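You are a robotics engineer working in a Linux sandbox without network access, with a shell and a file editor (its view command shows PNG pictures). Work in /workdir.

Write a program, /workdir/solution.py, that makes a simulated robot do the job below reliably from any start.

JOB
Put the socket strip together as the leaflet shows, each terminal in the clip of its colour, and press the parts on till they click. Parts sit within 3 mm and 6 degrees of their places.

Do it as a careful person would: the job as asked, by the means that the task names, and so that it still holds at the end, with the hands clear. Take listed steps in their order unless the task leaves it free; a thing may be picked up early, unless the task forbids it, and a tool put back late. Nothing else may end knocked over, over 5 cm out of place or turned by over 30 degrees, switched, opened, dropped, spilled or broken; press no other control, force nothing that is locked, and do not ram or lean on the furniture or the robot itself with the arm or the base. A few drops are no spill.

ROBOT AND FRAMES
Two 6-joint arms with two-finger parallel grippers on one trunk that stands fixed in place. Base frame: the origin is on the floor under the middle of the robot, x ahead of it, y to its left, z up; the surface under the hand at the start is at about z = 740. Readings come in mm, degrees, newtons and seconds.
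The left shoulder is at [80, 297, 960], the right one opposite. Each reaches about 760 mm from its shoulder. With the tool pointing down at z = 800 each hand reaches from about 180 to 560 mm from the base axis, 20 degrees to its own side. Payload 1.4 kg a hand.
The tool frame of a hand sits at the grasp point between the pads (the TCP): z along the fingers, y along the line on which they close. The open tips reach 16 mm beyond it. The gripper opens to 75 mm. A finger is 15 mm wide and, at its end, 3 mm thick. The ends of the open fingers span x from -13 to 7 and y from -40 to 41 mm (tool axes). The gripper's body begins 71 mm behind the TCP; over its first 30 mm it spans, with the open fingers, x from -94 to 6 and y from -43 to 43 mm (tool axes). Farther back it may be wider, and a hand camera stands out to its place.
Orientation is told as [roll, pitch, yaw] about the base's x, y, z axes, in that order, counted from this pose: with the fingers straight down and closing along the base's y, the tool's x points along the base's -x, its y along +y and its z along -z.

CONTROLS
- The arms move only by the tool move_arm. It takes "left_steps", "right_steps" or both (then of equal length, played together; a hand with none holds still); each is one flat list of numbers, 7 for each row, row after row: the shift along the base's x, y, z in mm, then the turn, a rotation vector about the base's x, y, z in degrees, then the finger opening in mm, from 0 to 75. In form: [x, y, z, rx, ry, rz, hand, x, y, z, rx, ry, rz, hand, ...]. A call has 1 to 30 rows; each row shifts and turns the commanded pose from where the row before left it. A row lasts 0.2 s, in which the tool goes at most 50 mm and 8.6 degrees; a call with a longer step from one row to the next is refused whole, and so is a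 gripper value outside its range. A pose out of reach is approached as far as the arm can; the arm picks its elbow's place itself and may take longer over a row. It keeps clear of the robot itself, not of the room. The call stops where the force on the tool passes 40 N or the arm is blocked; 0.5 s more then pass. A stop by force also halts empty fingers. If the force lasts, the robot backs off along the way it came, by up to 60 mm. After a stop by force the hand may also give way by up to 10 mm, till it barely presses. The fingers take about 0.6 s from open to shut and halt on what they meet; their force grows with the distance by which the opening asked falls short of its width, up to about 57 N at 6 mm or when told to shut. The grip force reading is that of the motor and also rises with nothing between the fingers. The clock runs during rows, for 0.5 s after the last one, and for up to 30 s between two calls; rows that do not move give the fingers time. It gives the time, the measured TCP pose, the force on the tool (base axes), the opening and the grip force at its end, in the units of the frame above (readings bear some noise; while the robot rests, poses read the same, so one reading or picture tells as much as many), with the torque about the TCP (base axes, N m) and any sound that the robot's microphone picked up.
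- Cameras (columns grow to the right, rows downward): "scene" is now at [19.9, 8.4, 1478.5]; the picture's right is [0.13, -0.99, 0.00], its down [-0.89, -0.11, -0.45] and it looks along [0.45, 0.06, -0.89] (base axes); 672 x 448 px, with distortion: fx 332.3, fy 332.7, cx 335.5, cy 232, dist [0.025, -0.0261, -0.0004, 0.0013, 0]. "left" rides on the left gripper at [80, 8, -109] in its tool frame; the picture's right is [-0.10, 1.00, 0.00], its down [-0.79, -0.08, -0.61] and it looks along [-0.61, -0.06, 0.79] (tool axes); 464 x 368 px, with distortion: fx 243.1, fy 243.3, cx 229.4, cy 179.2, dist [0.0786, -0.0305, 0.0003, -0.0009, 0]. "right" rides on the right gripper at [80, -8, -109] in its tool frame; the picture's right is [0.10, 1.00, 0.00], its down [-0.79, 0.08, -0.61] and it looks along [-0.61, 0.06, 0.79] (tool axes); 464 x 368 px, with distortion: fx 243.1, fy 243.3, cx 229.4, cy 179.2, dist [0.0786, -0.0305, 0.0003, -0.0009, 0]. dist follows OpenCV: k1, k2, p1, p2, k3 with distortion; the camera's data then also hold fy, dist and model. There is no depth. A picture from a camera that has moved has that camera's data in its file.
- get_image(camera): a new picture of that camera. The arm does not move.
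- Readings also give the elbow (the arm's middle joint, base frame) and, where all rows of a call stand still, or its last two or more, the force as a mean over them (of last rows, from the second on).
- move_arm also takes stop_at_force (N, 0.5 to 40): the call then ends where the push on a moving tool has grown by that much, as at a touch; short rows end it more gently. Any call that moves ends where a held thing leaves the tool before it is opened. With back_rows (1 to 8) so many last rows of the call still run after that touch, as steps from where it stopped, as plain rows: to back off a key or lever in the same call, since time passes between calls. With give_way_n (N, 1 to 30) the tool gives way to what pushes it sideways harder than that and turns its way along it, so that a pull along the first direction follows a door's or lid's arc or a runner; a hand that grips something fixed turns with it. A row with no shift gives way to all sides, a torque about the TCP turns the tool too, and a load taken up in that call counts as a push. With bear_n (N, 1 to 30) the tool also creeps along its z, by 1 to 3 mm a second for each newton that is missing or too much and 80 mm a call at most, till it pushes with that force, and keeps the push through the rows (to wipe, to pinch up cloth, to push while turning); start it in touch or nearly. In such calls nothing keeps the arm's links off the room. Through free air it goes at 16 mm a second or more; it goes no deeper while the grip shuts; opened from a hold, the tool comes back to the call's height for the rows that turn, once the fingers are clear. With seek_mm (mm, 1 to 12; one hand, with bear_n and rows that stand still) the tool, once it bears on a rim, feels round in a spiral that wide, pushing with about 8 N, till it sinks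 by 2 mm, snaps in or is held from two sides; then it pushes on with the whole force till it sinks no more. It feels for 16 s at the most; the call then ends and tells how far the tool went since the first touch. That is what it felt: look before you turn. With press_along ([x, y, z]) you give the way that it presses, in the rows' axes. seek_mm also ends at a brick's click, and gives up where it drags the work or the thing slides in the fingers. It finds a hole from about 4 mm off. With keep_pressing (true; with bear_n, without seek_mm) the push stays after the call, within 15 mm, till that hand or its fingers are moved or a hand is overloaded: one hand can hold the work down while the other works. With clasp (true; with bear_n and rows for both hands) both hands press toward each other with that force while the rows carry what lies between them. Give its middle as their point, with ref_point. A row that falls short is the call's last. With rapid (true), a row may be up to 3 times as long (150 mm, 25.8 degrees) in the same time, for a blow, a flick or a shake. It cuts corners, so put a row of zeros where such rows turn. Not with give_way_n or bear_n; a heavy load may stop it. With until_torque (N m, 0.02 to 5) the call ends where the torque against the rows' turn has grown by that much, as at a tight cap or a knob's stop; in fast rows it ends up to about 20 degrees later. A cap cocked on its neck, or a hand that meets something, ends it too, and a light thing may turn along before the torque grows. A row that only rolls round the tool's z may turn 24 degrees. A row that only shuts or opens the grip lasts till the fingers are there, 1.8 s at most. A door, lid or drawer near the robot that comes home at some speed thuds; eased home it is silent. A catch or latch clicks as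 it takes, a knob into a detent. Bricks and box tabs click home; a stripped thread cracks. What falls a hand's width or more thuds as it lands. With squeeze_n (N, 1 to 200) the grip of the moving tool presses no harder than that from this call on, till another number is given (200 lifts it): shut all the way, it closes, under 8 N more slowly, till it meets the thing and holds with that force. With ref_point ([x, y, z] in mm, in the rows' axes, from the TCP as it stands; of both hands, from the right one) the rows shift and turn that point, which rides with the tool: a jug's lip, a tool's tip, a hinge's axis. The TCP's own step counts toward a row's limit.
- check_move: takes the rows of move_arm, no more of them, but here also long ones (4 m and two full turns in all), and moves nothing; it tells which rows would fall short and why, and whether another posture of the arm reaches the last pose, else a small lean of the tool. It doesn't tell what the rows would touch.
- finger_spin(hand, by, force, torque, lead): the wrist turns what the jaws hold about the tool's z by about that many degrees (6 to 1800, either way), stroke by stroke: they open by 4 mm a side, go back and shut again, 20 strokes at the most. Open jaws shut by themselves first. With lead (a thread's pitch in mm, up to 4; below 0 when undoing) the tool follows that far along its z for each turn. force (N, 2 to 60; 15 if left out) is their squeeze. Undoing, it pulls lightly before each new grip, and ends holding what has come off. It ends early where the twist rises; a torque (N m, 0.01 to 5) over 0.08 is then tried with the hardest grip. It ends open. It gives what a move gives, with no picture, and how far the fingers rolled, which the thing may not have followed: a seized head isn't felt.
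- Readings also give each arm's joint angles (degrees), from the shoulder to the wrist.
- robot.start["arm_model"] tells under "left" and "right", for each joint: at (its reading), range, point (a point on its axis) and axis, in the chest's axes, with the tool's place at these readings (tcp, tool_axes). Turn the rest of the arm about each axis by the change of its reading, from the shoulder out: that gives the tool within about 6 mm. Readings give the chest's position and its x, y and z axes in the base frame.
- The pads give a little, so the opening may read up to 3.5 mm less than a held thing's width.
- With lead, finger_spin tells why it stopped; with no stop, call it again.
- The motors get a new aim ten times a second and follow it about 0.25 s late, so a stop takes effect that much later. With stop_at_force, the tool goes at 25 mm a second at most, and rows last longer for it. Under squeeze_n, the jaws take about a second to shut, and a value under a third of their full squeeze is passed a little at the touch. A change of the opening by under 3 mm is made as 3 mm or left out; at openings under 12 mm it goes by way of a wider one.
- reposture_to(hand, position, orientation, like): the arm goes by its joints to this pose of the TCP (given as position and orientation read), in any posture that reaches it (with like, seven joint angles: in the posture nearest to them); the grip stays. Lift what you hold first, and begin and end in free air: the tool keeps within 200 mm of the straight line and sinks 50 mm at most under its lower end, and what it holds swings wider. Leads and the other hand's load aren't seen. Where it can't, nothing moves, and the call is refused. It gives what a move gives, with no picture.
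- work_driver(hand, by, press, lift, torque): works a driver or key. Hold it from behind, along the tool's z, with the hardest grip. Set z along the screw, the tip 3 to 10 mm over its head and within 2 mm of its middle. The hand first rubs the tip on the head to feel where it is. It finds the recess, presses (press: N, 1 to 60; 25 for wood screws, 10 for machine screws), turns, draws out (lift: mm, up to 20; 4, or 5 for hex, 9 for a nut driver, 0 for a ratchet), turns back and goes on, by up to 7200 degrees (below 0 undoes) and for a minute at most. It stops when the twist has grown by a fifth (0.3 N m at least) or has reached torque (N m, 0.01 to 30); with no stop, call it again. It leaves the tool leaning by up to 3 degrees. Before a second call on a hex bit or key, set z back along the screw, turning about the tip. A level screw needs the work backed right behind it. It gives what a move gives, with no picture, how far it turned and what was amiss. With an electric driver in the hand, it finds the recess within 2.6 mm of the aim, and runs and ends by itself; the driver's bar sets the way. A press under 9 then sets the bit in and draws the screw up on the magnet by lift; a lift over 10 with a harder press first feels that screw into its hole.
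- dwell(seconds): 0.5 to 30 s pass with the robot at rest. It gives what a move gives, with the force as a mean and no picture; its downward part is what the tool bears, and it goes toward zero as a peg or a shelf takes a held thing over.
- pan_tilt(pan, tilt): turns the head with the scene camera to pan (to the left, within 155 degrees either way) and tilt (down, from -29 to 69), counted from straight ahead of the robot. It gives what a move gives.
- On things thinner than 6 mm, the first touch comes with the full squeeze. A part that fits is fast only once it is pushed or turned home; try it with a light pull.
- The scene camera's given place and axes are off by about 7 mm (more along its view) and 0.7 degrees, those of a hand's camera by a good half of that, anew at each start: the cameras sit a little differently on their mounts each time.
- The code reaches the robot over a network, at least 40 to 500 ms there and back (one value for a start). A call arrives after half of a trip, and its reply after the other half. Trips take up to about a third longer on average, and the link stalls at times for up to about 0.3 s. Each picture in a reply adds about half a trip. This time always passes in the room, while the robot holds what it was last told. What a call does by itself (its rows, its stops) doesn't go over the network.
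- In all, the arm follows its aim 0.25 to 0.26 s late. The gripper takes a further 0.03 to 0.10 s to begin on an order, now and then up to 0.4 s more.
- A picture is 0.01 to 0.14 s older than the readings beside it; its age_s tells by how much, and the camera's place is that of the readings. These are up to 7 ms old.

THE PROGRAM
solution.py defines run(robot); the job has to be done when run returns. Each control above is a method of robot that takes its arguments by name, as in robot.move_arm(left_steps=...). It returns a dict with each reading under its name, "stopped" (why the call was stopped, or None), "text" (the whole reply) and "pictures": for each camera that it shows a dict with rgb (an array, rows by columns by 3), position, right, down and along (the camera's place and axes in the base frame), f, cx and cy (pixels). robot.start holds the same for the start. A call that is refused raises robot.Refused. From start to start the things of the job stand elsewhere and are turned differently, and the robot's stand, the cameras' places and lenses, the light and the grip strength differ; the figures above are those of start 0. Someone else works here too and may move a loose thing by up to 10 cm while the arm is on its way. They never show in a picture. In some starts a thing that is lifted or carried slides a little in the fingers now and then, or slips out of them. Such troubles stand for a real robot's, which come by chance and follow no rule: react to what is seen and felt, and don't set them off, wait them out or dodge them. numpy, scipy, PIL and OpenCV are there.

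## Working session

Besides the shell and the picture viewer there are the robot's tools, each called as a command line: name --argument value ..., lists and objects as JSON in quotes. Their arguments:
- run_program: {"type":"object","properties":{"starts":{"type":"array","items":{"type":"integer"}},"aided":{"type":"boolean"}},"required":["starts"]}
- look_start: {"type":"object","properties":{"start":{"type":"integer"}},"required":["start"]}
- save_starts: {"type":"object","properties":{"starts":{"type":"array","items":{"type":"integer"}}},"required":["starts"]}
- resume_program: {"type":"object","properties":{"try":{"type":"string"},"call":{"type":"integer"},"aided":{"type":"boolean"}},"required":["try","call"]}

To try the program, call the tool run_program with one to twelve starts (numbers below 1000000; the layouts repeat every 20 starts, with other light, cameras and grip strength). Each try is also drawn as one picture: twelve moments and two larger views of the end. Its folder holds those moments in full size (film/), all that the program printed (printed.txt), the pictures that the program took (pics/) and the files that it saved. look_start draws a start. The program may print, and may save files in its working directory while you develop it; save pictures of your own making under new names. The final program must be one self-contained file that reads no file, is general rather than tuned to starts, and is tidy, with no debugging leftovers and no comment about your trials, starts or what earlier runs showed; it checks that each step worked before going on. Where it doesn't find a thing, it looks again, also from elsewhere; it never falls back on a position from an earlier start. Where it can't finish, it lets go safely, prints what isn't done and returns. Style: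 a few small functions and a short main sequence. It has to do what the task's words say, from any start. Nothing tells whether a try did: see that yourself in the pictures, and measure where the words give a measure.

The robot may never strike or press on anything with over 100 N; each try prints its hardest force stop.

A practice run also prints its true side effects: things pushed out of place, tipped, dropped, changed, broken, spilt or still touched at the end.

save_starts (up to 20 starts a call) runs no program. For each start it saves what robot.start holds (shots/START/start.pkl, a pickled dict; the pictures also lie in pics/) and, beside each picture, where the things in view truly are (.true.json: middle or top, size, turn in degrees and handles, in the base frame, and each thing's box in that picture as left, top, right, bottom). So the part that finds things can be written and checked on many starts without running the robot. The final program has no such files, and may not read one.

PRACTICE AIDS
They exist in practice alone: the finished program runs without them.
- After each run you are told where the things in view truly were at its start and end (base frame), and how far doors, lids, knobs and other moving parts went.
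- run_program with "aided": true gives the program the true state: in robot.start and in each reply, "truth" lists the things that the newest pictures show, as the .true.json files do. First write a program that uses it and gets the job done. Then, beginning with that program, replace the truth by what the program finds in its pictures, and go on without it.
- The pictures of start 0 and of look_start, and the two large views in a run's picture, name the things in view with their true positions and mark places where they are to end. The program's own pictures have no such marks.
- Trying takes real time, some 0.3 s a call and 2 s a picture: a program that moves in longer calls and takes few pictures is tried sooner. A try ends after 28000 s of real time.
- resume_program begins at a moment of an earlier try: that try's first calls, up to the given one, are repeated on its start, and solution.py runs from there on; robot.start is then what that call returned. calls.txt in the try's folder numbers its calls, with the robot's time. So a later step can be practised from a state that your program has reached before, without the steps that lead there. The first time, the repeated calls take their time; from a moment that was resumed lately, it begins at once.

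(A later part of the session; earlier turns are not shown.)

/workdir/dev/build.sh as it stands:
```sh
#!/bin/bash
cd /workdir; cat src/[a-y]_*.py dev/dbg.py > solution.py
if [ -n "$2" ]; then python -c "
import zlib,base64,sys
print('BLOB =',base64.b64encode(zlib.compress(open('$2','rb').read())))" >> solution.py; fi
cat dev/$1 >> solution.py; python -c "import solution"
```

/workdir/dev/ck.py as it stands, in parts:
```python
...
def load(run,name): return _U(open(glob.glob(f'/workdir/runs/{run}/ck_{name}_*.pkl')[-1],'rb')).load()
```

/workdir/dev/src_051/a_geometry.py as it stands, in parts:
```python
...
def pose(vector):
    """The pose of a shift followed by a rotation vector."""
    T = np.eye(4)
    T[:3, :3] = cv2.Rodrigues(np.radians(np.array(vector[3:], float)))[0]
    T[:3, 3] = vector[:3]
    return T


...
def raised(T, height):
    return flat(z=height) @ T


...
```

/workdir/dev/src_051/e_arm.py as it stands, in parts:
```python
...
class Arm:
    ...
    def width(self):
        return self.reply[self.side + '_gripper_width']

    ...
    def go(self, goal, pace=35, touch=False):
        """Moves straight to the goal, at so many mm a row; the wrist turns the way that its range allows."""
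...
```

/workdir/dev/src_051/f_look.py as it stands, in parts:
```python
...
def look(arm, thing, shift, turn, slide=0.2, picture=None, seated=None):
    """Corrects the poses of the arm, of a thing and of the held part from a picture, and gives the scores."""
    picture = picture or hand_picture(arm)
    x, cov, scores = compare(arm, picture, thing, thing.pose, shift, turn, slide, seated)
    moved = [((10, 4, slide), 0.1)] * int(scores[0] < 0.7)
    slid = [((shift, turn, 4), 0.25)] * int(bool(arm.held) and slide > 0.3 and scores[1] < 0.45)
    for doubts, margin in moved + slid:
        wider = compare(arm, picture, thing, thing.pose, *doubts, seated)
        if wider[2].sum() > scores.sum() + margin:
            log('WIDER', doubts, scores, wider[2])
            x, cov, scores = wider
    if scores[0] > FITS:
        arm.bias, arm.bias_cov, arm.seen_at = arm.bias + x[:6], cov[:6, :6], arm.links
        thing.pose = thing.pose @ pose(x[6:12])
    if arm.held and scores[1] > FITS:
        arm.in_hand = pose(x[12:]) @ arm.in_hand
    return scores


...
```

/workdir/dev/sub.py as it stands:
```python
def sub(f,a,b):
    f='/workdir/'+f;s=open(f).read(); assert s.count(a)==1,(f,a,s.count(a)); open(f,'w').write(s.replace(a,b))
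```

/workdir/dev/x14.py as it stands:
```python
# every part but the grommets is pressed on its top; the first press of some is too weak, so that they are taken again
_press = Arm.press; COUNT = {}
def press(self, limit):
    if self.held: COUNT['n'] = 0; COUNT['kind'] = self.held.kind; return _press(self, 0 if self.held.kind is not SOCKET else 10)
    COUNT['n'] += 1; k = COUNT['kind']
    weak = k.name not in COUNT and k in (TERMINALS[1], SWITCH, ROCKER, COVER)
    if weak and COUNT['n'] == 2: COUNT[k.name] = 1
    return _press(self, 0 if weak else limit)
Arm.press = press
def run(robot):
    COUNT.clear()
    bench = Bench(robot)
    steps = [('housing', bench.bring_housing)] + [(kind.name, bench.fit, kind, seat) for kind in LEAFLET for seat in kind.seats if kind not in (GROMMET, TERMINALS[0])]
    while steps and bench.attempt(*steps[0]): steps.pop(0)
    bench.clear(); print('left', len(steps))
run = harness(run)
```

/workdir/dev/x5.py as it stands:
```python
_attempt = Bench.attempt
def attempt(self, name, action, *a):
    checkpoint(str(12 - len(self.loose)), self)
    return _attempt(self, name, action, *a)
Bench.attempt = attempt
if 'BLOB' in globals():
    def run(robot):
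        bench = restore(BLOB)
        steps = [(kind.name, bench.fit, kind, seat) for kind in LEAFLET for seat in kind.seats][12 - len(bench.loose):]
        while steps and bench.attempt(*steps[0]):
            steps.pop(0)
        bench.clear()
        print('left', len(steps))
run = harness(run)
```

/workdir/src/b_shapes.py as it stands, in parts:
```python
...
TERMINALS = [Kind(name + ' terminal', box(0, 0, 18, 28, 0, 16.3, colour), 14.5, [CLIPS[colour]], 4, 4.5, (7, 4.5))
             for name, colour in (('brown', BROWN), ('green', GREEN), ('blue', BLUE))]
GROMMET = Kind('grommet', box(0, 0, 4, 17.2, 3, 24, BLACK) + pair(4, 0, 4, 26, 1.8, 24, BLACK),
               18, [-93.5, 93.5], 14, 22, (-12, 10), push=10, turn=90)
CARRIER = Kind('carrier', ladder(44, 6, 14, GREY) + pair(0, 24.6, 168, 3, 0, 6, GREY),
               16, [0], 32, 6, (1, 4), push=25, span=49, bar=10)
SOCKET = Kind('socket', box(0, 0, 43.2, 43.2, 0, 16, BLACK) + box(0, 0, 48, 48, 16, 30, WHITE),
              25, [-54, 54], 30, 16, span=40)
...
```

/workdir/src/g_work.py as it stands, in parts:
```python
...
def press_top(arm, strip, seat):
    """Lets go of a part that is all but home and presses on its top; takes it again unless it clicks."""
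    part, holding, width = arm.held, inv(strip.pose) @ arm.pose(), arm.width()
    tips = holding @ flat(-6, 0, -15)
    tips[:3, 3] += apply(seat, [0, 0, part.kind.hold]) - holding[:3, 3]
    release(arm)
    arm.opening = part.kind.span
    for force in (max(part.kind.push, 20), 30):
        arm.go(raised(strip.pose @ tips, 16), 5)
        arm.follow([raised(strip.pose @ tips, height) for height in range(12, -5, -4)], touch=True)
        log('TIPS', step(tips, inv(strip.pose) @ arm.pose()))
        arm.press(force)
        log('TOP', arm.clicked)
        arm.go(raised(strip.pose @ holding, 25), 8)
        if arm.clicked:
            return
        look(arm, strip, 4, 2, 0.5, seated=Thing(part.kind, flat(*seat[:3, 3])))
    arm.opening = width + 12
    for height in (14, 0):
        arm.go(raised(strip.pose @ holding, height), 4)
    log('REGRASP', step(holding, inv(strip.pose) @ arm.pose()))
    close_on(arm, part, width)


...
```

View /workdir/pics/m0.png

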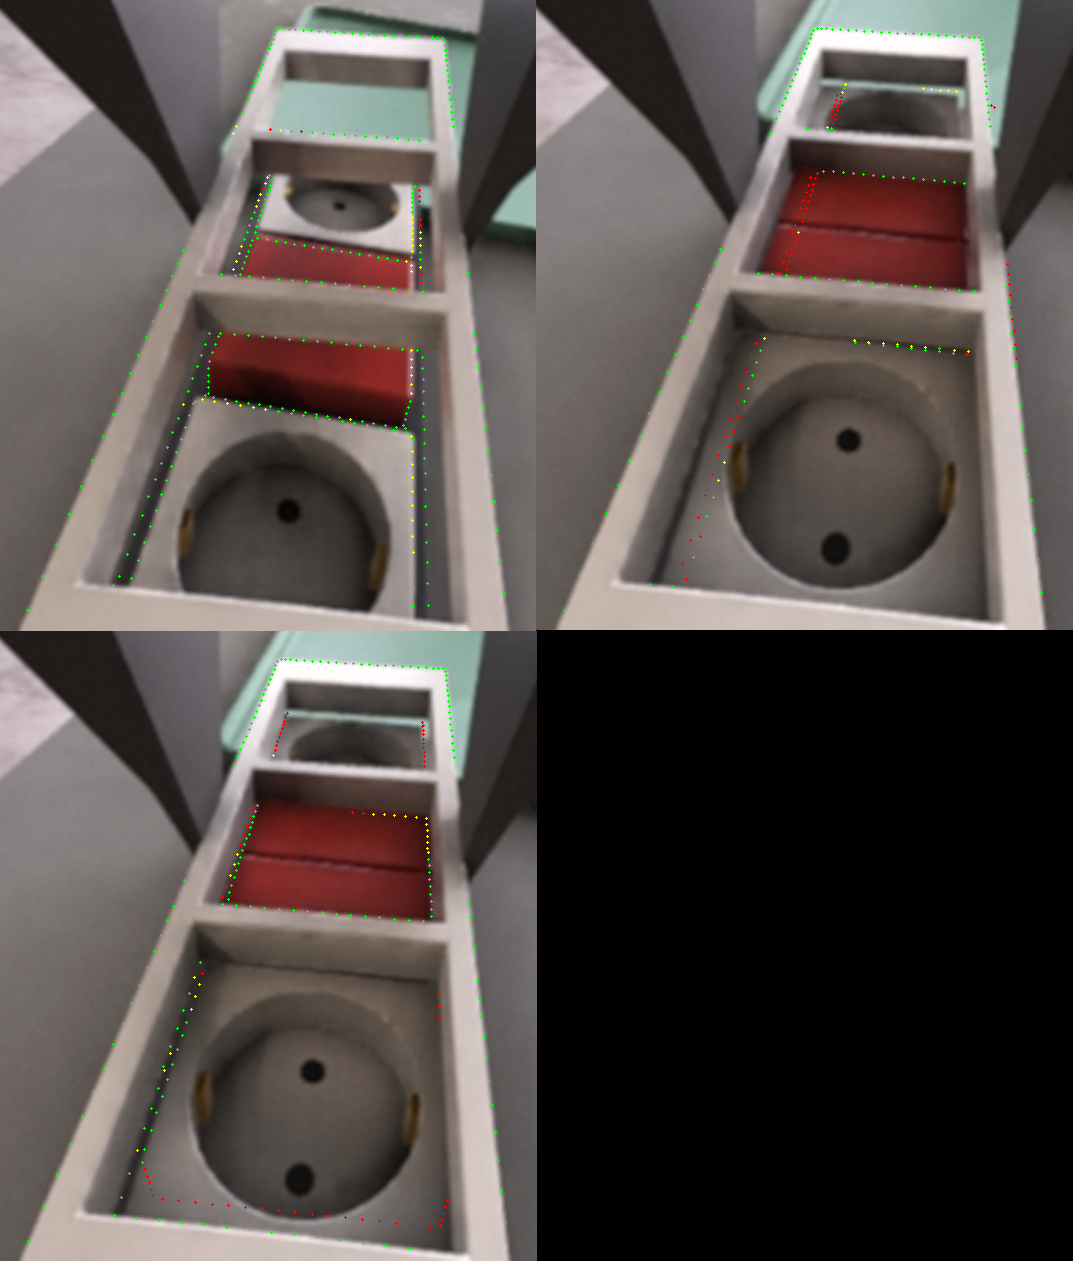

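```bash
cd /workdir && for d in 051_start523 046_start312 051_start531 051_start528; do echo $d; grep -A400 "=== fit cover" runs/$d/log.txt | grep -E "LAND|=== |closed" | cut -c1-150; done; python - <<'E'
import pickle,numpy as np
C=pickle.load(open('runs/051_start523/calls.pkl','rb'))
for n,name,kw,o in C:
    if n>455 and name=='get_image':
        T={t['name']:t for t in o.get('truth',[])}
        h=T.get('socket housing') or T.get('carrier frame');c=T.get('cover frame')
        if h and c: print(n,h['centre'],h['yaw'],np.subtract(c['centre'],h['centre']),c['yaw'],c['tilt'],[(np.subtract(t['centre'],h['centre']).tolist(),t['yaw']) for t in o['truth'] if 'socket module' in t['name']])
E
```

```text
051_start523
[407] === fit cover right 0 [  0. -15.  84.] [  0.   -15.    91.89]
[416] closed 57.80 59.0
[428] LAND cover ('00d1.5', -1, 1, 3.0) [-0.48  1.03 14.89  0.58  0.3  -0.24] [5.8, 6.2, 2.6]
[438] LAND cover ('00d0.5', -1, 1, 1.6) [-0.13  0.79 13.9   0.26  0.13 -0.31] [4.9, 5.1, 0.1]
[448] LAND cover ('01d1', -1, -1, 0.5) [-0.69 -0.63 14.75  0.54  0.06 -0.14] [-7.8, -6.7, 1.7]
[458] LAND cover ('00d2', -1, 1, 2.6) [-0.9   0.72 14.87  0.52  0.56  0.16] [6.2, 5.9, 2.1]
[468] LAND cover ('10d1.5', 1, 1, 0.3) [-1.05  1.28 18.1   0.17  0.48 -0.68] [5.8, 5.0, 2.9]
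[478] LAND cover ('00d0.5', -1, 1, 2.8) [ 0.39  1.07 15.04  0.5   0.2   0.05] [2.7, 3.1, -0.9]
[488] LAND cover ('00d1', -1, 1, 2.9) [ 0.2   0.8  14.64  0.23  0.32  1.04] [5.8, 6.0, 1.5]
[498] LAND cover ('01d2', -1, -1, 1.8) [-0.91 -0.57 14.41  0.41  0.03 -0.02] [-7.5, -6.1, -0.2]
[508] LAND cover ('00d1.5', -1, 1, 3.5) [-0.41  0.63 14.37  0.59  0.79 -0.13] [7.3, 6.3, 0.3]
[518] LAND cover ('10d0.5', 1, 1, 0.8) [-1.43  7.06 18.05  0.94  0.82 -0.96] [7.7, 5.1, 1.1]
[528] LAND cover ('00d1', -1, 1, 4.2) [ 0.05  0.28 13.98  0.83  0.53  0.47] [6.2, 6.6, 1.8]
[538] LAND cover ('00d2', -1, 1, 3.8) [ 0.14  0.88 14.84  0.44  0.56  0.94] [7.1, 4.9, 1.9]
[548] LAND cover ('01d1.5', -1, -1, 0.8) [-7.21  1.01 18.78  0.85  0.86  0.24] [-2.4, -0.5, 1.3]
[558] LAND cover ('00d0.5', -1, 1, 0.0) [-3.73  5.71 15.79  0.74  0.71  0.05] [8.1, 6.9, 0.5]
[568] LAND cover ('10d1', 1, 1, 0.4) [ 0.46  0.62  2.49 -0.31  0.14  0.07] [1.5, -0.1, 0.9]
046_start312
[409] === fit cover right 8.48 [ -0. -25.  78.] [  0. -25.  88.]
[416] closed 57.90 59.0
[428] LAND cover ('00d1.5', -1, 1, 4.1) [-0.69 -0.82 17.14  0.42  0.6  -0.53] [6.1, 5.6, 1.7]
[438] LAND cover ('00d0.5', -1, 1, 2.9) [-0.56  1.09 13.88  0.62  0.85 -0.28] [7.0, 5.9, 1.3]
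[448] LAND cover ('01d1', -1, -1, 0.2) [-5.2  -1.8  17.58  0.44  0.57 -0.12] [-8.4, -5.8, 3.6]
[458] LAND cover ('00d2', -1, 1, 3.9) [-0.26 -2.13 17.5   0.45  0.5  -0.21] [5.7, 5.6, 3.4]
[468] LAND cover ('10d1.5', 1, 1, 1.3) [ 0.67  0.94 14.52  0.12  0.07 -0.01] [3.8, 5.2, 1.6]
[478] LAND cover ('00d0.5', -1, 1, 1.1) [-3.38  0.29 14.51  0.62  0.66  0.36] [6.0, 7.4, 0.7]
[488] LAND cover ('00d1', -1, 1, 2.7) [-1.76 -0.75 15.92  0.39  0.53  0.52] [6.8, 6.9, 0.7]
[498] LAND cover ('01d2', -1, -1, 3.0) [ 0.65 -0.27 14.43  0.47 -0.36  0.83] [-5.4, -5.6, 1.6]
[508] LAND cover ('00d1.5', -1, 1, 2.5) [-1.1   1.82 12.43  0.27  0.48  0.46] [6.3, 6.4, 1.3]
[526] LAND cover ('10d0.5', 1, 1, 0.5) [ 1.03  0.94 14.8   0.01 -0.3  -0.13] [6.5, 6.2, 3.4]
[536] LAND cover ('00d1', -1, 1, 4.2) [-1.74 -2.05 15.82  0.59  0.39  0.15] [5.9, 6.8, 1.7]
[546] LAND cover ('00d2', -1, 1, 0.0) [-2.95  2.   10.48  0.18  0.12 -0.01] [7.0, 6.8, 1.4]
051_start531
[511] === fit cover left 0 [  0. -15.  90.] [ -0.   -15.   -88.64]
[519] closed 57.80 59.0
[531] LAND cover ('00d1.5', 1, 1, 0.6) [ 0.68  0.95 13.87  0.23 -0.45  0.36] [4.9, -1.0, 1.0]
[541] LAND cover ('00d0.5', 1, 1, 0.8) [ 0.59  0.96 14.13  0.13 -0.15  0.25] [4.3, -1.4, 0.7]
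[551] LAND cover ('01d1', 1, -1, 0.4) [ 1.96  3.03 16.83  0.65 -0.37 -0.22] [-5.3, 1.7, 2.6]
[561] LAND cover ('00d2', 1, 1, 0.8) [ 0.64  0.88 14.    0.43 -0.41  0.28] [4.8, -1.4, 2.6]
[571] LAND cover ('10d1.5', -1, 1, 0.8) [ 1.16  1.04 17.04  0.18 -0.21  0.37] [4.2, -0.3, 2.3]
[581] LAND cover ('00d0.5', 1, 1, 0.8) [ 1.25 -1.11  4.77 -0.19  0.31  0.11] [6.3, -2.2, -1.1]
051_start528
[531] === fit cover right 0 [  0. -20.  90.] [  0.   -20.    94.05]
[540] closed 57.80 59.0
[552] LAND cover ('00d1.5', -1, 1, 2.8) [-0.87 -0.27 15.16  0.72  0.53  0.75] [5.1, 4.1, 0.7]
[562] LAND cover ('00d0.5', -1, 1, 5.0) [-0.2  -0.65 17.31  0.94  0.63 -0.15] [5.4, 4.8, 1.7]
[572] LAND cover ('01d1', -1, -1, 0.2) [-3.56  0.12 17.96  0.38  0.77 -0.02] [-6.7, -5.7, 3.5]
[582] LAND cover ('00d2', -1, 1, 4.6) [-0.62  0.43 14.87  0.72  0.07 -0.23] [6.4, 4.8, 0.3]
[592] LAND cover ('10d1.5', 1, 1, 0.1) [ 0.47  1.18 14.39  0.04 -0.09  0.09] [5.9, 5.1, 2.5]
[602] LAND cover ('00d0.5', -1, 1, 1.2) [ 0.99  1.05  4.4  -0.48 -0.47  0.18] [6.1, 5.7, -0.7]
458 [428.0, 51.0, 759.0] -86.0 [ 0.  1. 48.] -86.0 1 [([-3.0, 54.0, 26.0], -85.0), ([3.0, -54.0, 26.0], -86.0)]
461 [428.0, 51.0, 759.0] -86.0 [-7.  8. 63.] -87.0 5 [([-3.0, 54.0, 26.0], -85.0), ([3.0, -54.0, 26.0], -86.0)]
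468 [429.0, 51.0, 759.0] -87.0 [ 0.  2. 51.] -87.0 1 [([-4.0, 54.0, 26.0], -85.0), ([3.0, -54.0, 26.0], -86.0)]
471 [429.0, 51.0, 759.0] -87.0 [-3. -3. 66.] -86.0 5 [([-4.0, 54.0, 26.0], -85.0), ([3.0, -54.0, 26.0], -86.0)]
478 [431.0, 54.0, 759.0] -86.0 [ 1. -1. 48.] -87.0 1 [([-3.0, 54.0, 26.0], -85.0), ([4.0, -54.0, 26.0], -86.0)]
481 [431.0, 54.0, 759.0] -86.0 [-2. -3. 66.] -87.0 6 [([-3.0, 54.0, 26.0], -85.0), ([4.0, -54.0, 26.0], -86.0)]
488 [434.0, 57.0, 759.0] -86.0 [ 0.  0. 47.] -86.0 1 [([-4.0, 54.0, 26.0], -85.0), ([4.0, -54.0, 26.0], -86.0)]
491 [434.0, 57.0, 759.0] -86.0 [ 7. -5. 66.] -88.0 4 [([-4.0, 54.0, 26.0], -85.0), ([4.0, -54.0, 26.0], -86.0)]
498 [434.0, 60.0, 759.0] -86.0 [-1.  1. 48.] -86.0 1 [([-4.0, 54.0, 26.0], -84.0), ([4.0, -54.0, 26.0], -86.0)]
501 [434.0, 60.0, 759.0] -86.0 [-2. -3. 66.] -86.0 6 [([-4.0, 54.0, 26.0], -84.0), ([4.0, -54.0, 26.0], -85.0)]
508 [436.0, 63.0, 759.0] -85.0 [ 0.  0. 47.] -85.0 2 [([-5.0, 54.0, 26.0], -84.0), ([4.0, -54.0, 26.0], -85.0)]
511 [436.0, 63.0, 759.0] -85.0 [-7.  7. 64.] -85.0 6 [([-5.0, 54.0, 26.0], -84.0), ([5.0, -54.0, 26.0], -85.0)]
518 [436.0, 63.0, 759.0] -85.0 [ 6.  2. 51.] -86.0 2 [([-5.0, 54.0, 26.0], -84.0), ([5.0, -54.0, 26.0], -85.0)]
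521 [436.0, 63.0, 759.0] -85.0 [-2. -3. 65.] -84.0 6 [([-5.0, 54.0, 26.0], -84.0), ([5.0, -54.0, 26.0], -85.0)]
528 [440.0, 67.0, 759.0] -85.0 [-1.  0. 47.] -86.0 2 [([-5.0, 54.0, 26.0], -84.0), ([4.0, -54.0, 26.0], -85.0)]
531 [440.0, 67.0, 759.0] -85.0 [-4. -4. 63.] -86.0 6 [([-5.0, 54.0, 26.0], -84.0), ([4.0, -54.0, 26.0], -85.0)]
538 [442.0, 70.0, 759.0] -85.0 [ 0.  1. 47.] -85.0 2 [([-5.0, 54.0, 26.0], -84.0), ([5.0, -53.0, 26.0], -85.0)]
541 [442.0, 71.0, 759.0] -85.0 [ 6. -5. 64.] -86.0 4 [([-5.0, 53.0, 26.0], -84.0), ([5.0, -54.0, 26.0], -85.0)]
548 [442.0, 70.0, 759.0] -85.0 [-1.  8. 51.] -84.0 2 [([-5.0, 54.0, 26.0], -84.0), ([5.0, -53.0, 26.0], -85.0)]
551 [442.0, 70.0, 759.0] -85.0 [-1.  2. 70.] -84.0 7 [([-5.0, 54.0, 26.0], -84.0), ([5.0, -53.0, 26.0], -85.0)]
558 [446.0, 73.0, 759.0] -84.0 [-1.  0. 47.] -85.0 2 [([-5.0, 54.0, 26.0], -83.0), ([5.0, -53.0, 26.0], -84.0)]
561 [446.0, 73.0, 759.0] -84.0 [-7.  3. 65.] -85.0 6 [([-5.0, 54.0, 26.0], -83.0), ([5.0, -53.0, 26.0], -84.0)]
568 [446.0, 73.0, 759.0] -84.0 [ 0.  0. 35.] -84.0 1 [([-5.0, 54.0, 26.0], -83.0), ([6.0, -54.0, 26.0], -84.0)]
574 [446.0, 73.0, 759.0] -84.0 [-1.  0. 33.] -85.0 0 [([-6.0, 54.0, 26.0], -83.0), ([5.0, -54.0, 26.0], -84.0)]
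578 [446.0, 73.0, 759.0] -85.0 [ 0.  0. 33.] -85.0 0 [([-6.0, 54.0, 26.0], -83.0), ([5.0, -54.0, 26.0], -84.0)]
```

```bash
cd /workdir && python - <<'E'
exec(open('dev/sub.py').read())
sub('src/f_look.py',"    moved = [((10, 4, slide), 0.1)] * int(scores[0] < 0.7)\n","    moved = [((1, 0.5, slide), 0.1), ((10, 4, slide), 0.1)] * int(scores[0] < 0.7)\n")
sub('src/g_work.py',"part, holding, width = arm.held, inv(strip.pose) @ arm.pose(), arm.width()","part, holding, width = arm.held, seat @ inv(arm.in_hand), arm.width()")
sub('src/g_work.py','''    for height in (14, 0):
        arm.go(raised(strip.pose @ holding, height), 4)
''','''    for height in (14, 0, 0, 0):    # friction leaves the hand short of its goal at first
        arm.go(raised(strip.pose @ holding, height), 4)
''')
s=open('dev/x14.py').read().replace("if kind not in (GROMMET, TERMINALS[0])","if kind not in (TERMINALS[0], TERMINALS[2])").replace("    if self.held: COUNT","    if self.held and self.held.kind in (GROMMET, SOCKET, CARRIER): COUNT['n'] = 0; COUNT['kind'] = self.held.kind; return _press(self, limit)\n    if self.held: COUNT")
open('dev/x14.py','w').write(s)
E
dev/build.sh x14.py
```

```text
(no output)
```

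run_program --starts '[532,557,545,554,556]' --aided true

```text
start 532: the program ran to its end; ended at 1245 s after 728 calls; force stops 0; side effects: none; picture: runs/053_start532/film.png
truly, at the start (base frame, mm): socket housing middle [471.0, 168.0, 759.0], turned -122.0 degrees; cable grommet middle [457.0, 508.0, 756.0], turned -99.0 degrees; cable grommet middle [443.0, 419.0, 756.0], turned -99.0 degrees; brown terminal middle [370.0, 405.0, 752.0], turned -99.0 degrees; green terminal middle [391.0, 543.0, 752.0], turned -99.0 degrees; blue terminal middle [381.0, 474.0, 752.0], turned -99.0 degrees; carrier frame middle [554.0, 448.0, 751.0], turned -99.0 degrees; socket module middle [476.0, -28.0, 759.0], turned -100.0 degrees; socket module middle [447.0, -185.0, 759.0], turned -100.0 degrees; switch module middle [461.0, -107.0, 757.0], turned -100.0 degrees; switch rocker middle [390.0, -53.0, 750.0], turned -100.0 degrees; switch rocker middle [375.0, -132.0, 750.0], turned -100.0 degrees; cover frame middle [555.0, -124.0, 750.0], turned -100.0 degrees; green terminal tray middle [480.0, 459.0, 746.0], turned -99.0 degrees; green module tray middle [481.0, -110.0, 746.0], turned -100.0 degrees; spray rose middle [640.0, -455.0, 754.0], turned -90.0 degrees
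truly, at the end (base frame, mm): socket housing middle [436.0, 139.0, 759.0], turned -97.0 degrees; cable grommet middle [425.0, 46.0, 766.0], turned -97.0 degrees; brown terminal middle [370.0, 405.0, 752.0], turned -99.0 degrees; blue terminal middle [381.0, 474.0, 752.0], turned -99.0 degrees; carrier frame middle [436.0, 139.0, 779.0], turned 83.0 degrees; socket module middle [442.0, 193.0, 785.0], turned -97.0 degrees; socket module middle [429.0, 85.0, 785.0], turned -97.0 degrees; switch module middle [436.0, 139.0, 784.0], turned -97.0 degrees; switch rocker middle [437.0, 151.0, 797.0], turned -96.0 degrees; switch rocker middle [434.0, 127.0, 797.0], turned -97.0 degrees; cover frame middle [436.0, 139.0, 792.0], turned -97.0 degrees; green terminal tray middle [480.0, 459.0, 746.0], turned -99.0 degrees; spray rose middle [640.0, -455.0, 754.0], turned -90.0 degrees; swirl ring middle [640.0, -530.0, 754.0], turned -90.0 degrees; new cartridge middle [635.0, -610.0, 764.0], turned -90.0 degrees
left 0

start 557: the program ran to its end; ended at 1091 s after 653 calls; force stops 0; side effects: none; picture: runs/053_start557/film.png
truly, at the start (base frame, mm): socket housing middle [412.0, 53.0, 759.0], turned -74.0 degrees; cable grommet middle [403.0, 392.0, 756.0], turned -100.0 degrees; cable grommet middle [387.0, 303.0, 756.0], turned -100.0 degrees; brown terminal middle [314.0, 290.0, 752.0], turned -100.0 degrees; green terminal middle [338.0, 428.0, 752.0], turned -100.0 degrees; blue terminal middle [326.0, 359.0, 752.0], turned -100.0 degrees; carrier frame middle [498.0, 329.0, 751.0], turned -100.0 degrees; socket module middle [437.0, -133.0, 759.0], turned -95.0 degrees; socket module middle [422.0, -293.0, 759.0], turned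 -95.0 degrees; switch module middle [429.0, -213.0, 757.0], turned -95.0 degrees; switch rocker middle [353.0, -166.0, 750.0], turned -95.0 degrees; switch rocker middle [346.0, -246.0, 750.0], turned -95.0 degrees; cover frame middle [524.0, -222.0, 750.0], turned -95.0 degrees; green module tray middle [449.0, -215.0, 746.0], turned -95.0 degrees; green terminal tray middle [424.0, 342.0, 746.0], turned -100.0 degrees
truly, at the end (base frame, mm): socket housing middle [463.0, 43.0, 759.0], turned -71.0 degrees; cable grommet middle [494.0, -46.0, 766.0], turned -71.0 degrees; cable grommet middle [432.0, 132.0, 766.0], turned -71.0 degrees; brown terminal middle [314.0, 290.0, 752.0], turned -100.0 degrees; green terminal middle [463.0, 43.0, 753.0], turned 109.0 degrees; blue terminal middle [326.0, 359.0, 752.0], turned -100.0 degrees; carrier frame middle [463.0, 43.0, 779.0], turned -71.0 degrees; socket module middle [445.0, 94.0, 785.0], turned -71.0 degrees; socket module middle [480.0, -8.0, 785.0], turned -71.0 degrees; switch module middle [463.0, 43.0, 784.0], turned -71.0 degrees; switch rocker middle [459.0, 55.0, 797.0], turned -72.0 degrees; switch rocker middle [467.0, 32.0, 797.0], turned -73.0 degrees; cover frame middle [463.0, 43.0, 792.0], turned -71.0 degrees; green terminal tray middle [424.0, 342.0, 746.0], turned -100.0 degrees; green module tray middle [449.0, -215.0, 746.0], turned -95.0 degrees; spray rose middle [590.0, -555.0, 754.0], turned -90.0 degrees
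left 0

start 545: the program ran to its end; ended at 1046 s after 564 calls; force stops 0; side effects: none; picture: runs/053_start545/film.png
truly, at the start (base frame, mm): socket housing middle [431.0, -7.0, 759.0], turned -76.0 degrees; cable grommet middle [417.0, 375.0, 756.0], turned -89.0 degrees; cable grommet middle [419.0, 285.0, 756.0], turned -89.0 degrees; brown terminal middle [350.0, 259.0, 752.0], turned -89.0 degrees; green terminal middle [346.0, 399.0, 752.0], turned -89.0 degrees; blue terminal middle [348.0, 329.0, 752.0], turned -89.0 degrees; carrier frame middle [523.0, 333.0, 751.0], turned -89.0 degrees; socket module middle [394.0, -215.0, 759.0], turned -76.0 degrees; socket module middle [433.0, -370.0, 759.0], turned -76.0 degrees; switch module middle [413.0, -293.0, 757.0], turned -76.0 degrees; switch rocker middle [326.0, -274.0, 750.0], turned -76.0 degrees; switch rocker middle [345.0, -351.0, 750.0], turned -76.0 degrees; cover frame middle [505.0, -270.0, 750.0], turned -76.0 degrees; green module tray middle [433.0, -288.0, 746.0], turned -76.0 degrees; green terminal tray middle [448.0, 331.0, 746.0], turned -89.0 degrees
truly, at the end (base frame, mm): socket housing middle [378.0, 5.0, 759.0], turned -90.0 degrees; cable grommet middle [379.0, -89.0, 766.0], turned -90.0 degrees; brown terminal middle [350.0, 259.0, 752.0], turned -89.0 degrees; green terminal middle [378.0, 5.0, 753.0], turned -90.0 degrees; blue terminal middle [348.0, 329.0, 752.0], turned -89.0 degrees; carrier frame middle [378.0, 5.0, 779.0], turned -90.0 degrees; socket module middle [378.0, 59.0, 785.0], turned -89.0 degrees; socket module middle [379.0, -49.0, 785.0], turned 90.0 degrees; switch module middle [378.0, 5.0, 784.0], turned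 -89.0 degrees; switch rocker middle [378.0, 17.0, 797.0], turned -90.0 degrees; switch rocker middle [379.0, -7.0, 797.0], turned 91.0 degrees; cover frame middle [378.0, 5.0, 792.0], turned -90.0 degrees; green terminal tray middle [448.0, 331.0, 746.0], turned -89.0 degrees; green module tray middle [433.0, -288.0, 746.0], turned -76.0 degrees; spray rose middle [590.0, -605.0, 754.0], turned -90.0 degrees
socket: the socket is not where it was
left 0

start 554: the program ran to its end; ended at 1059 s after 589 calls; force stops 0; side effects: none; picture: runs/053_start554/film.png
truly, at the start (base frame, mm): socket housing middle [360.0, 55.0, 759.0], turned -93.0 degrees; cable grommet middle [381.0, 377.0, 756.0], turned -89.0 degrees; cable grommet middle [383.0, 287.0, 756.0], turned -89.0 degrees; brown terminal middle [314.0, 261.0, 752.0], turned -89.0 degrees; green terminal middle [311.0, 401.0, 752.0], turned -89.0 degrees; blue terminal middle [312.0, 331.0, 752.0], turned -89.0 degrees; carrier frame middle [487.0, 334.0, 751.0], turned -89.0 degrees; socket module middle [362.0, -115.0, 759.0], turned -92.0 degrees; socket module middle [356.0, -274.0, 759.0], turned -92.0 degrees; switch module middle [359.0, -194.0, 757.0], turned -92.0 degrees; switch rocker middle [281.0, -151.0, 750.0], turned -92.0 degrees; switch rocker middle [278.0, -231.0, 750.0], turned -92.0 degrees; cover frame middle [454.0, -198.0, 750.0], turned -92.0 degrees; green terminal tray middle [412.0, 333.0, 746.0], turned -89.0 degrees; green module tray middle [379.0, -195.0, 746.0], turned -92.0 degrees; socket leaflet middle [680.0, 60.0, 873.0], turned -90.0 degrees
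truly, at the end (base frame, mm): socket housing middle [398.0, 48.0, 759.0], turned -91.0 degrees; cable grommet middle [397.0, -45.0, 766.0], turned -91.0 degrees; brown terminal middle [314.0, 261.0, 752.0], turned -89.0 degrees; green terminal middle [398.0, 48.0, 753.0], turned -91.0 degrees; blue terminal middle [312.0, 331.0, 752.0], turned -89.0 degrees; carrier frame middle [398.0, 48.0, 779.0], turned -91.0 degrees; socket module middle [398.0, 102.0, 785.0], turned -91.0 degrees; socket module middle [397.0, -6.0, 785.0], turned -91.0 degrees; switch module middle [398.0, 48.0, 784.0], turned -91.0 degrees; switch rocker middle [398.0, 60.0, 797.0], turned -91.0 degrees; switch rocker middle [398.0, 36.0, 797.0], turned -90.0 degrees; cover frame middle [398.0, 48.0, 792.0], turned -91.0 degrees; green terminal tray middle [412.0, 333.0, 746.0], turned -89.0 degrees; green module tray middle [379.0, -195.0, 746.0], turned -92.0 degrees; spray rose middle [540.0, -555.0, 754.0], turned -90.0 degrees; swirl ring middle [540.0, -630.0, 754.0], turned -90.0 degrees
cover: the cover is not where it was
left 0

start 556: the program ran to its end; ended at 868 s after 527 calls; force stops 0; side effects: none; picture: runs/053_start556/film.png
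truly, at the start (base frame, mm): socket housing middle [372.0, 61.0, 759.0], turned -96.0 degrees; cable grommet middle [343.0, 363.0, 756.0], turned -85.0 degrees; cable grommet middle [350.0, 273.0, 756.0], turned -85.0 degrees; brown terminal middle [283.0, 242.0, 752.0], turned -85.0 degrees; green terminal middle [271.0, 381.0, 752.0], turned -85.0 degrees; blue terminal middle [277.0, 312.0, 752.0], turned -85.0 degrees; carrier frame middle [451.0, 327.0, 751.0], turned -85.0 degrees; socket module middle [388.0, -132.0, 759.0], turned -93.0 degrees; socket module middle [380.0, -291.0, 759.0], turned -93.0 degrees; switch module middle [384.0, -212.0, 757.0], turned -93.0 degrees; switch rocker middle [306.0, -167.0, 750.0], turned -93.0 degrees; switch rocker middle [302.0, -247.0, 750.0], turned -93.0 degrees; cover frame middle [479.0, -217.0, 750.0], turned -93.0 degrees; green terminal tray middle [376.0, 320.0, 746.0], turned -85.0 degrees; green module tray middle [404.0, -213.0, 746.0], turned -93.0 degrees; socket leaflet middle [680.0, 45.0, 873.0], turned -90.0 degrees
truly, at the end (base frame, mm): socket housing middle [406.0, 49.0, 759.0], turned -97.0 degrees; cable grommet middle [396.0, -44.0, 766.0], turned -97.0 degrees; brown terminal middle [283.0, 242.0, 752.0], turned -85.0 degrees; green terminal middle [406.0, 49.0, 753.0], turned 83.0 degrees; blue terminal middle [277.0, 312.0, 752.0], turned -85.0 degrees; carrier frame middle [406.0, 49.0, 779.0], turned -97.0 degrees; socket module middle [412.0, 103.0, 785.0], turned -97.0 degrees; socket module middle [400.0, -4.0, 785.0], turned -97.0 degrees; switch module middle [406.0, 49.0, 784.0], turned -97.0 degrees; switch rocker middle [408.0, 61.0, 797.0], turned -97.0 degrees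; switch rocker middle [405.0, 37.0, 797.0], turned -98.0 degrees; cover frame middle [406.0, 49.0, 792.0], turned -97.0 degrees; green terminal tray middle [376.0, 320.0, 746.0], turned -85.0 degrees; spray rose middle [540.0, -555.0, 754.0], turned -90.0 degrees; green module tray middle [404.0, -213.0, 746.0], turned -93.0 degrees; swirl ring middle [540.0, -630.0, 754.0], turned -90.0 degrees
carrier: it slipped out of the fingers
left 0
```

```bash
cd /workdir; for d in runs/053*; do echo $d; grep -E "=== fit|TIPS|TOP|REGRASP|MISHAP|closed|HOME" $d/log.txt | awk '/=== fit/{printf "\n%s %s:", $4,$5} /TIPS/{$1="";$2="";printf " T%s", substr($0,1,22)} /TOP/{printf " %s", $3} /REGRASP/{$1="";printf " %s", substr($0,1,30)} /MISHAP/{printf " MISHAP"} /closed/{printf " c%s",$3}' | cut -c1-330 | grep -E "REGR|MISHAP|False"; grep -h "WIDER (1," $d/log.txt; done
```

```text
runs/053_start532
green terminal: c26.90 T  [ 0.71 -0.39 4.07 -0 False T  [ 1.37 -1.46 3.18 -0 False  REGRASP [-0.05 0.37 1.62 0.11 c26.90 T  [-1.25 -1.07 3.68 -0 True
switch right: c46.70 T  [ 1.69 0.89 -1.04 0. False T  [-1.62 1.83 0.23 0.0 False  REGRASP [-0.31 0.12 1.14 0.25 c46.70 T  [ 3.96 -3.48 -1.45 - True
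rocker left: c46.20 T  [ 0.5 0.2 2.44 -0.11 False T  [ 0.4 -0.92 1.96 -0. False  REGRASP [-0.09 -0.26 0.34 0.0 c46.20 T  [-0.09 -1.31 2.44 -0 True
cover right: c57.70 T  [ 0.25 -0.6 -2.67 -0 False T  [ 2.54 -0.46 -0.86 - False  REGRASP [-0.02 -1.3 -0.28 -0. c57.70 T  [ 1.33 -1.4 4.86 -0. False T  [ 3.37 -3.29 3.41 -0 False  REGRASP [ 1.46 -0.79 -1.21 -0 c58.00 T  [ 0.69 0.15 0.24 0.1 True
[615] WIDER (1, 0.5, 0.2) [0.66 0.81] [0.68 0.89]
runs/053_start545
green terminal: c26.80 T  [ 0.56 0.35 2.63 0.0 False T  [ 0.17 1.18 1.81 -0. False  REGRASP [ 0.07 0.11 1.19 -0.0 c26.80 T  [-0.78 -0.81 2.84 -0 True
socket right: MISHAP
switch right: c46.80 T  [-0.54 -0.2 -1.07 0. False T  [-1.33 0.03 -1.79 -0 False  REGRASP [ 0.18 1.24 0.82 0.02 c46.80 T  [ 0.12 -0.43 -1.04 - True
rocker right: c46.40 T  [ 0.97 -1.29 1.49 -0 False T  [ 1.4 -1.8 1.22 -0.2 False  REGRASP [ 0.94 -0.39 -0.3 -0. c46.40 T  [ 0.38 -0.31 1.56 0. True
cover right: c57.60 T  [-0.95 0.53 1.26 -0. False T  [ 1.66 -1.58 0.07 -0 False  REGRASP [ 1.77 -0.42 0.14 -0. c57.60 T  [ 0.51 -1.04 0.1 -0. True
[536] WIDER (1, 0.5, 0.2) [0.65 0.89] [0.74 0.9 ]
[546] WIDER (1, 0.5, 0.2) [0.56 0.94] [0.67 0.94]
runs/053_start554
green terminal: c27.00 T  [-0.5 -0.44 3.74 0.0 False T  [-1.63 -0.41 3.46 -0 False  REGRASP [-0.03 -0.2 0.68 -0.2 c27.00 T  [-1.86 0.21 3.74 0.1 True
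switch right: c46.70 T  [ 1.32 1.11 -1.38 0. False T  [ 1.22 -0.36 -1.88 - False  REGRASP [-0.11 -0.14 1.32 -0. c46.70 T  [ 0.81 -0.12 -0.8 0. True
rocker right: c46.20 T  [ 0.48 0.58 1.92 -0. False T  [ 0.24 0.31 1.48 0.2 False  REGRASP [ 0.55 -0.02 -0.24 -0 c46.20 T  [ 0.24 -1.04 1. -0.1 True
cover right: MISHAP
cover right: c57.80 T  [ 0.46 -0.38 0.73 -0 False T  [ 0.1 1.21 0.34 0.04 False  REGRASP [ 0.5 0.18 1.26 0.16  c57.80 T  [-0.53 -0.47 0.68 0. True
runs/053_start556
green terminal: c26.90 T  [ 0.48 -0.26 2.95 0. False T  [ 0.56 -1.06 2.75 -0 False  REGRASP [ 0.28 -0.55 1.56 -0. c26.90 T  [-0.74 0.66 3.2 -0.1 True
carrier left: c57.80 MISHAP
switch right: c46.80 T  [ 0.19 -0.4 -0.97 -0 False T  [ 0.25 -0.2 -1.44 -0 False  REGRASP [ 1.02 -0.39 -1.28 -0 c46.80 T  [ 2.1 -1.35 -1. -0.2 True
rocker right: c46.20 T  [ 2.45 -0.44 2.38 -0 False T  [-1.06 0.78 1.56 0.1 False  REGRASP [ 3.01 -1.98 -0.51 -0 c46.30 T  [ 0.36 -0.04 1.96 -0 True
cover right: c57.80 T  [-0.09 -0.14 2.22 0. False T  [-0.05 0.47 1.21 0.2 False  REGRASP [ 2.78 -2.19 -0.14 -0 c57.90 T  [-1.24 -0.24 -0.04 0 True
runs/053_start557
green terminal: c27.00 T  [ 0.13 0.03 3.48 -0. False T  [ 0.93 0.46 3.22 -0. False  REGRASP [ 0.51 -0.06 1.81 -0. c27.00 T  [ 0.51 0.18 3.27 -0. True
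switch right: c46.70 T  [ 0.77 -0.47 -1.22 - False T  [ 0.59 0.23 -0.14 0. False  REGRASP [ 0.83 -0.17 -0.94 -0 c46.70 T  [ 1.13 0.54 -0.26 0. True
rocker right: c46.20 T  [ 0.62 1.59 1.99 0.0 False T  [ 3.14 -4.5 0.92 -1. False  REGRASP [-0.04 -0.23 -0.43 -0 c46.20 T  [ 2.81 -2.74 2.03 -1 True
cover right: c57.80 T  [ 2.3 -3.39 2.68 -1. False T  [ 1.12 -0.94 0.11 -0 False  REGRASP [ 0.26 1.43 2.06 0.36 c57.80 T  [ 2.02 -2.62 -1.01 - True
[602] WIDER (1, 0.5, 0.2) [0.31 0.78] [0.69 0.82]
[614] WIDER (1, 0.5, 0.5) [0.48 0.86] [0.64 0.9 ]
```

```bash
cd /workdir && rm -rf dev/src_054 && cp -r src dev/src_054 && dev/build.sh x5.py
```

```text
(no output)
```

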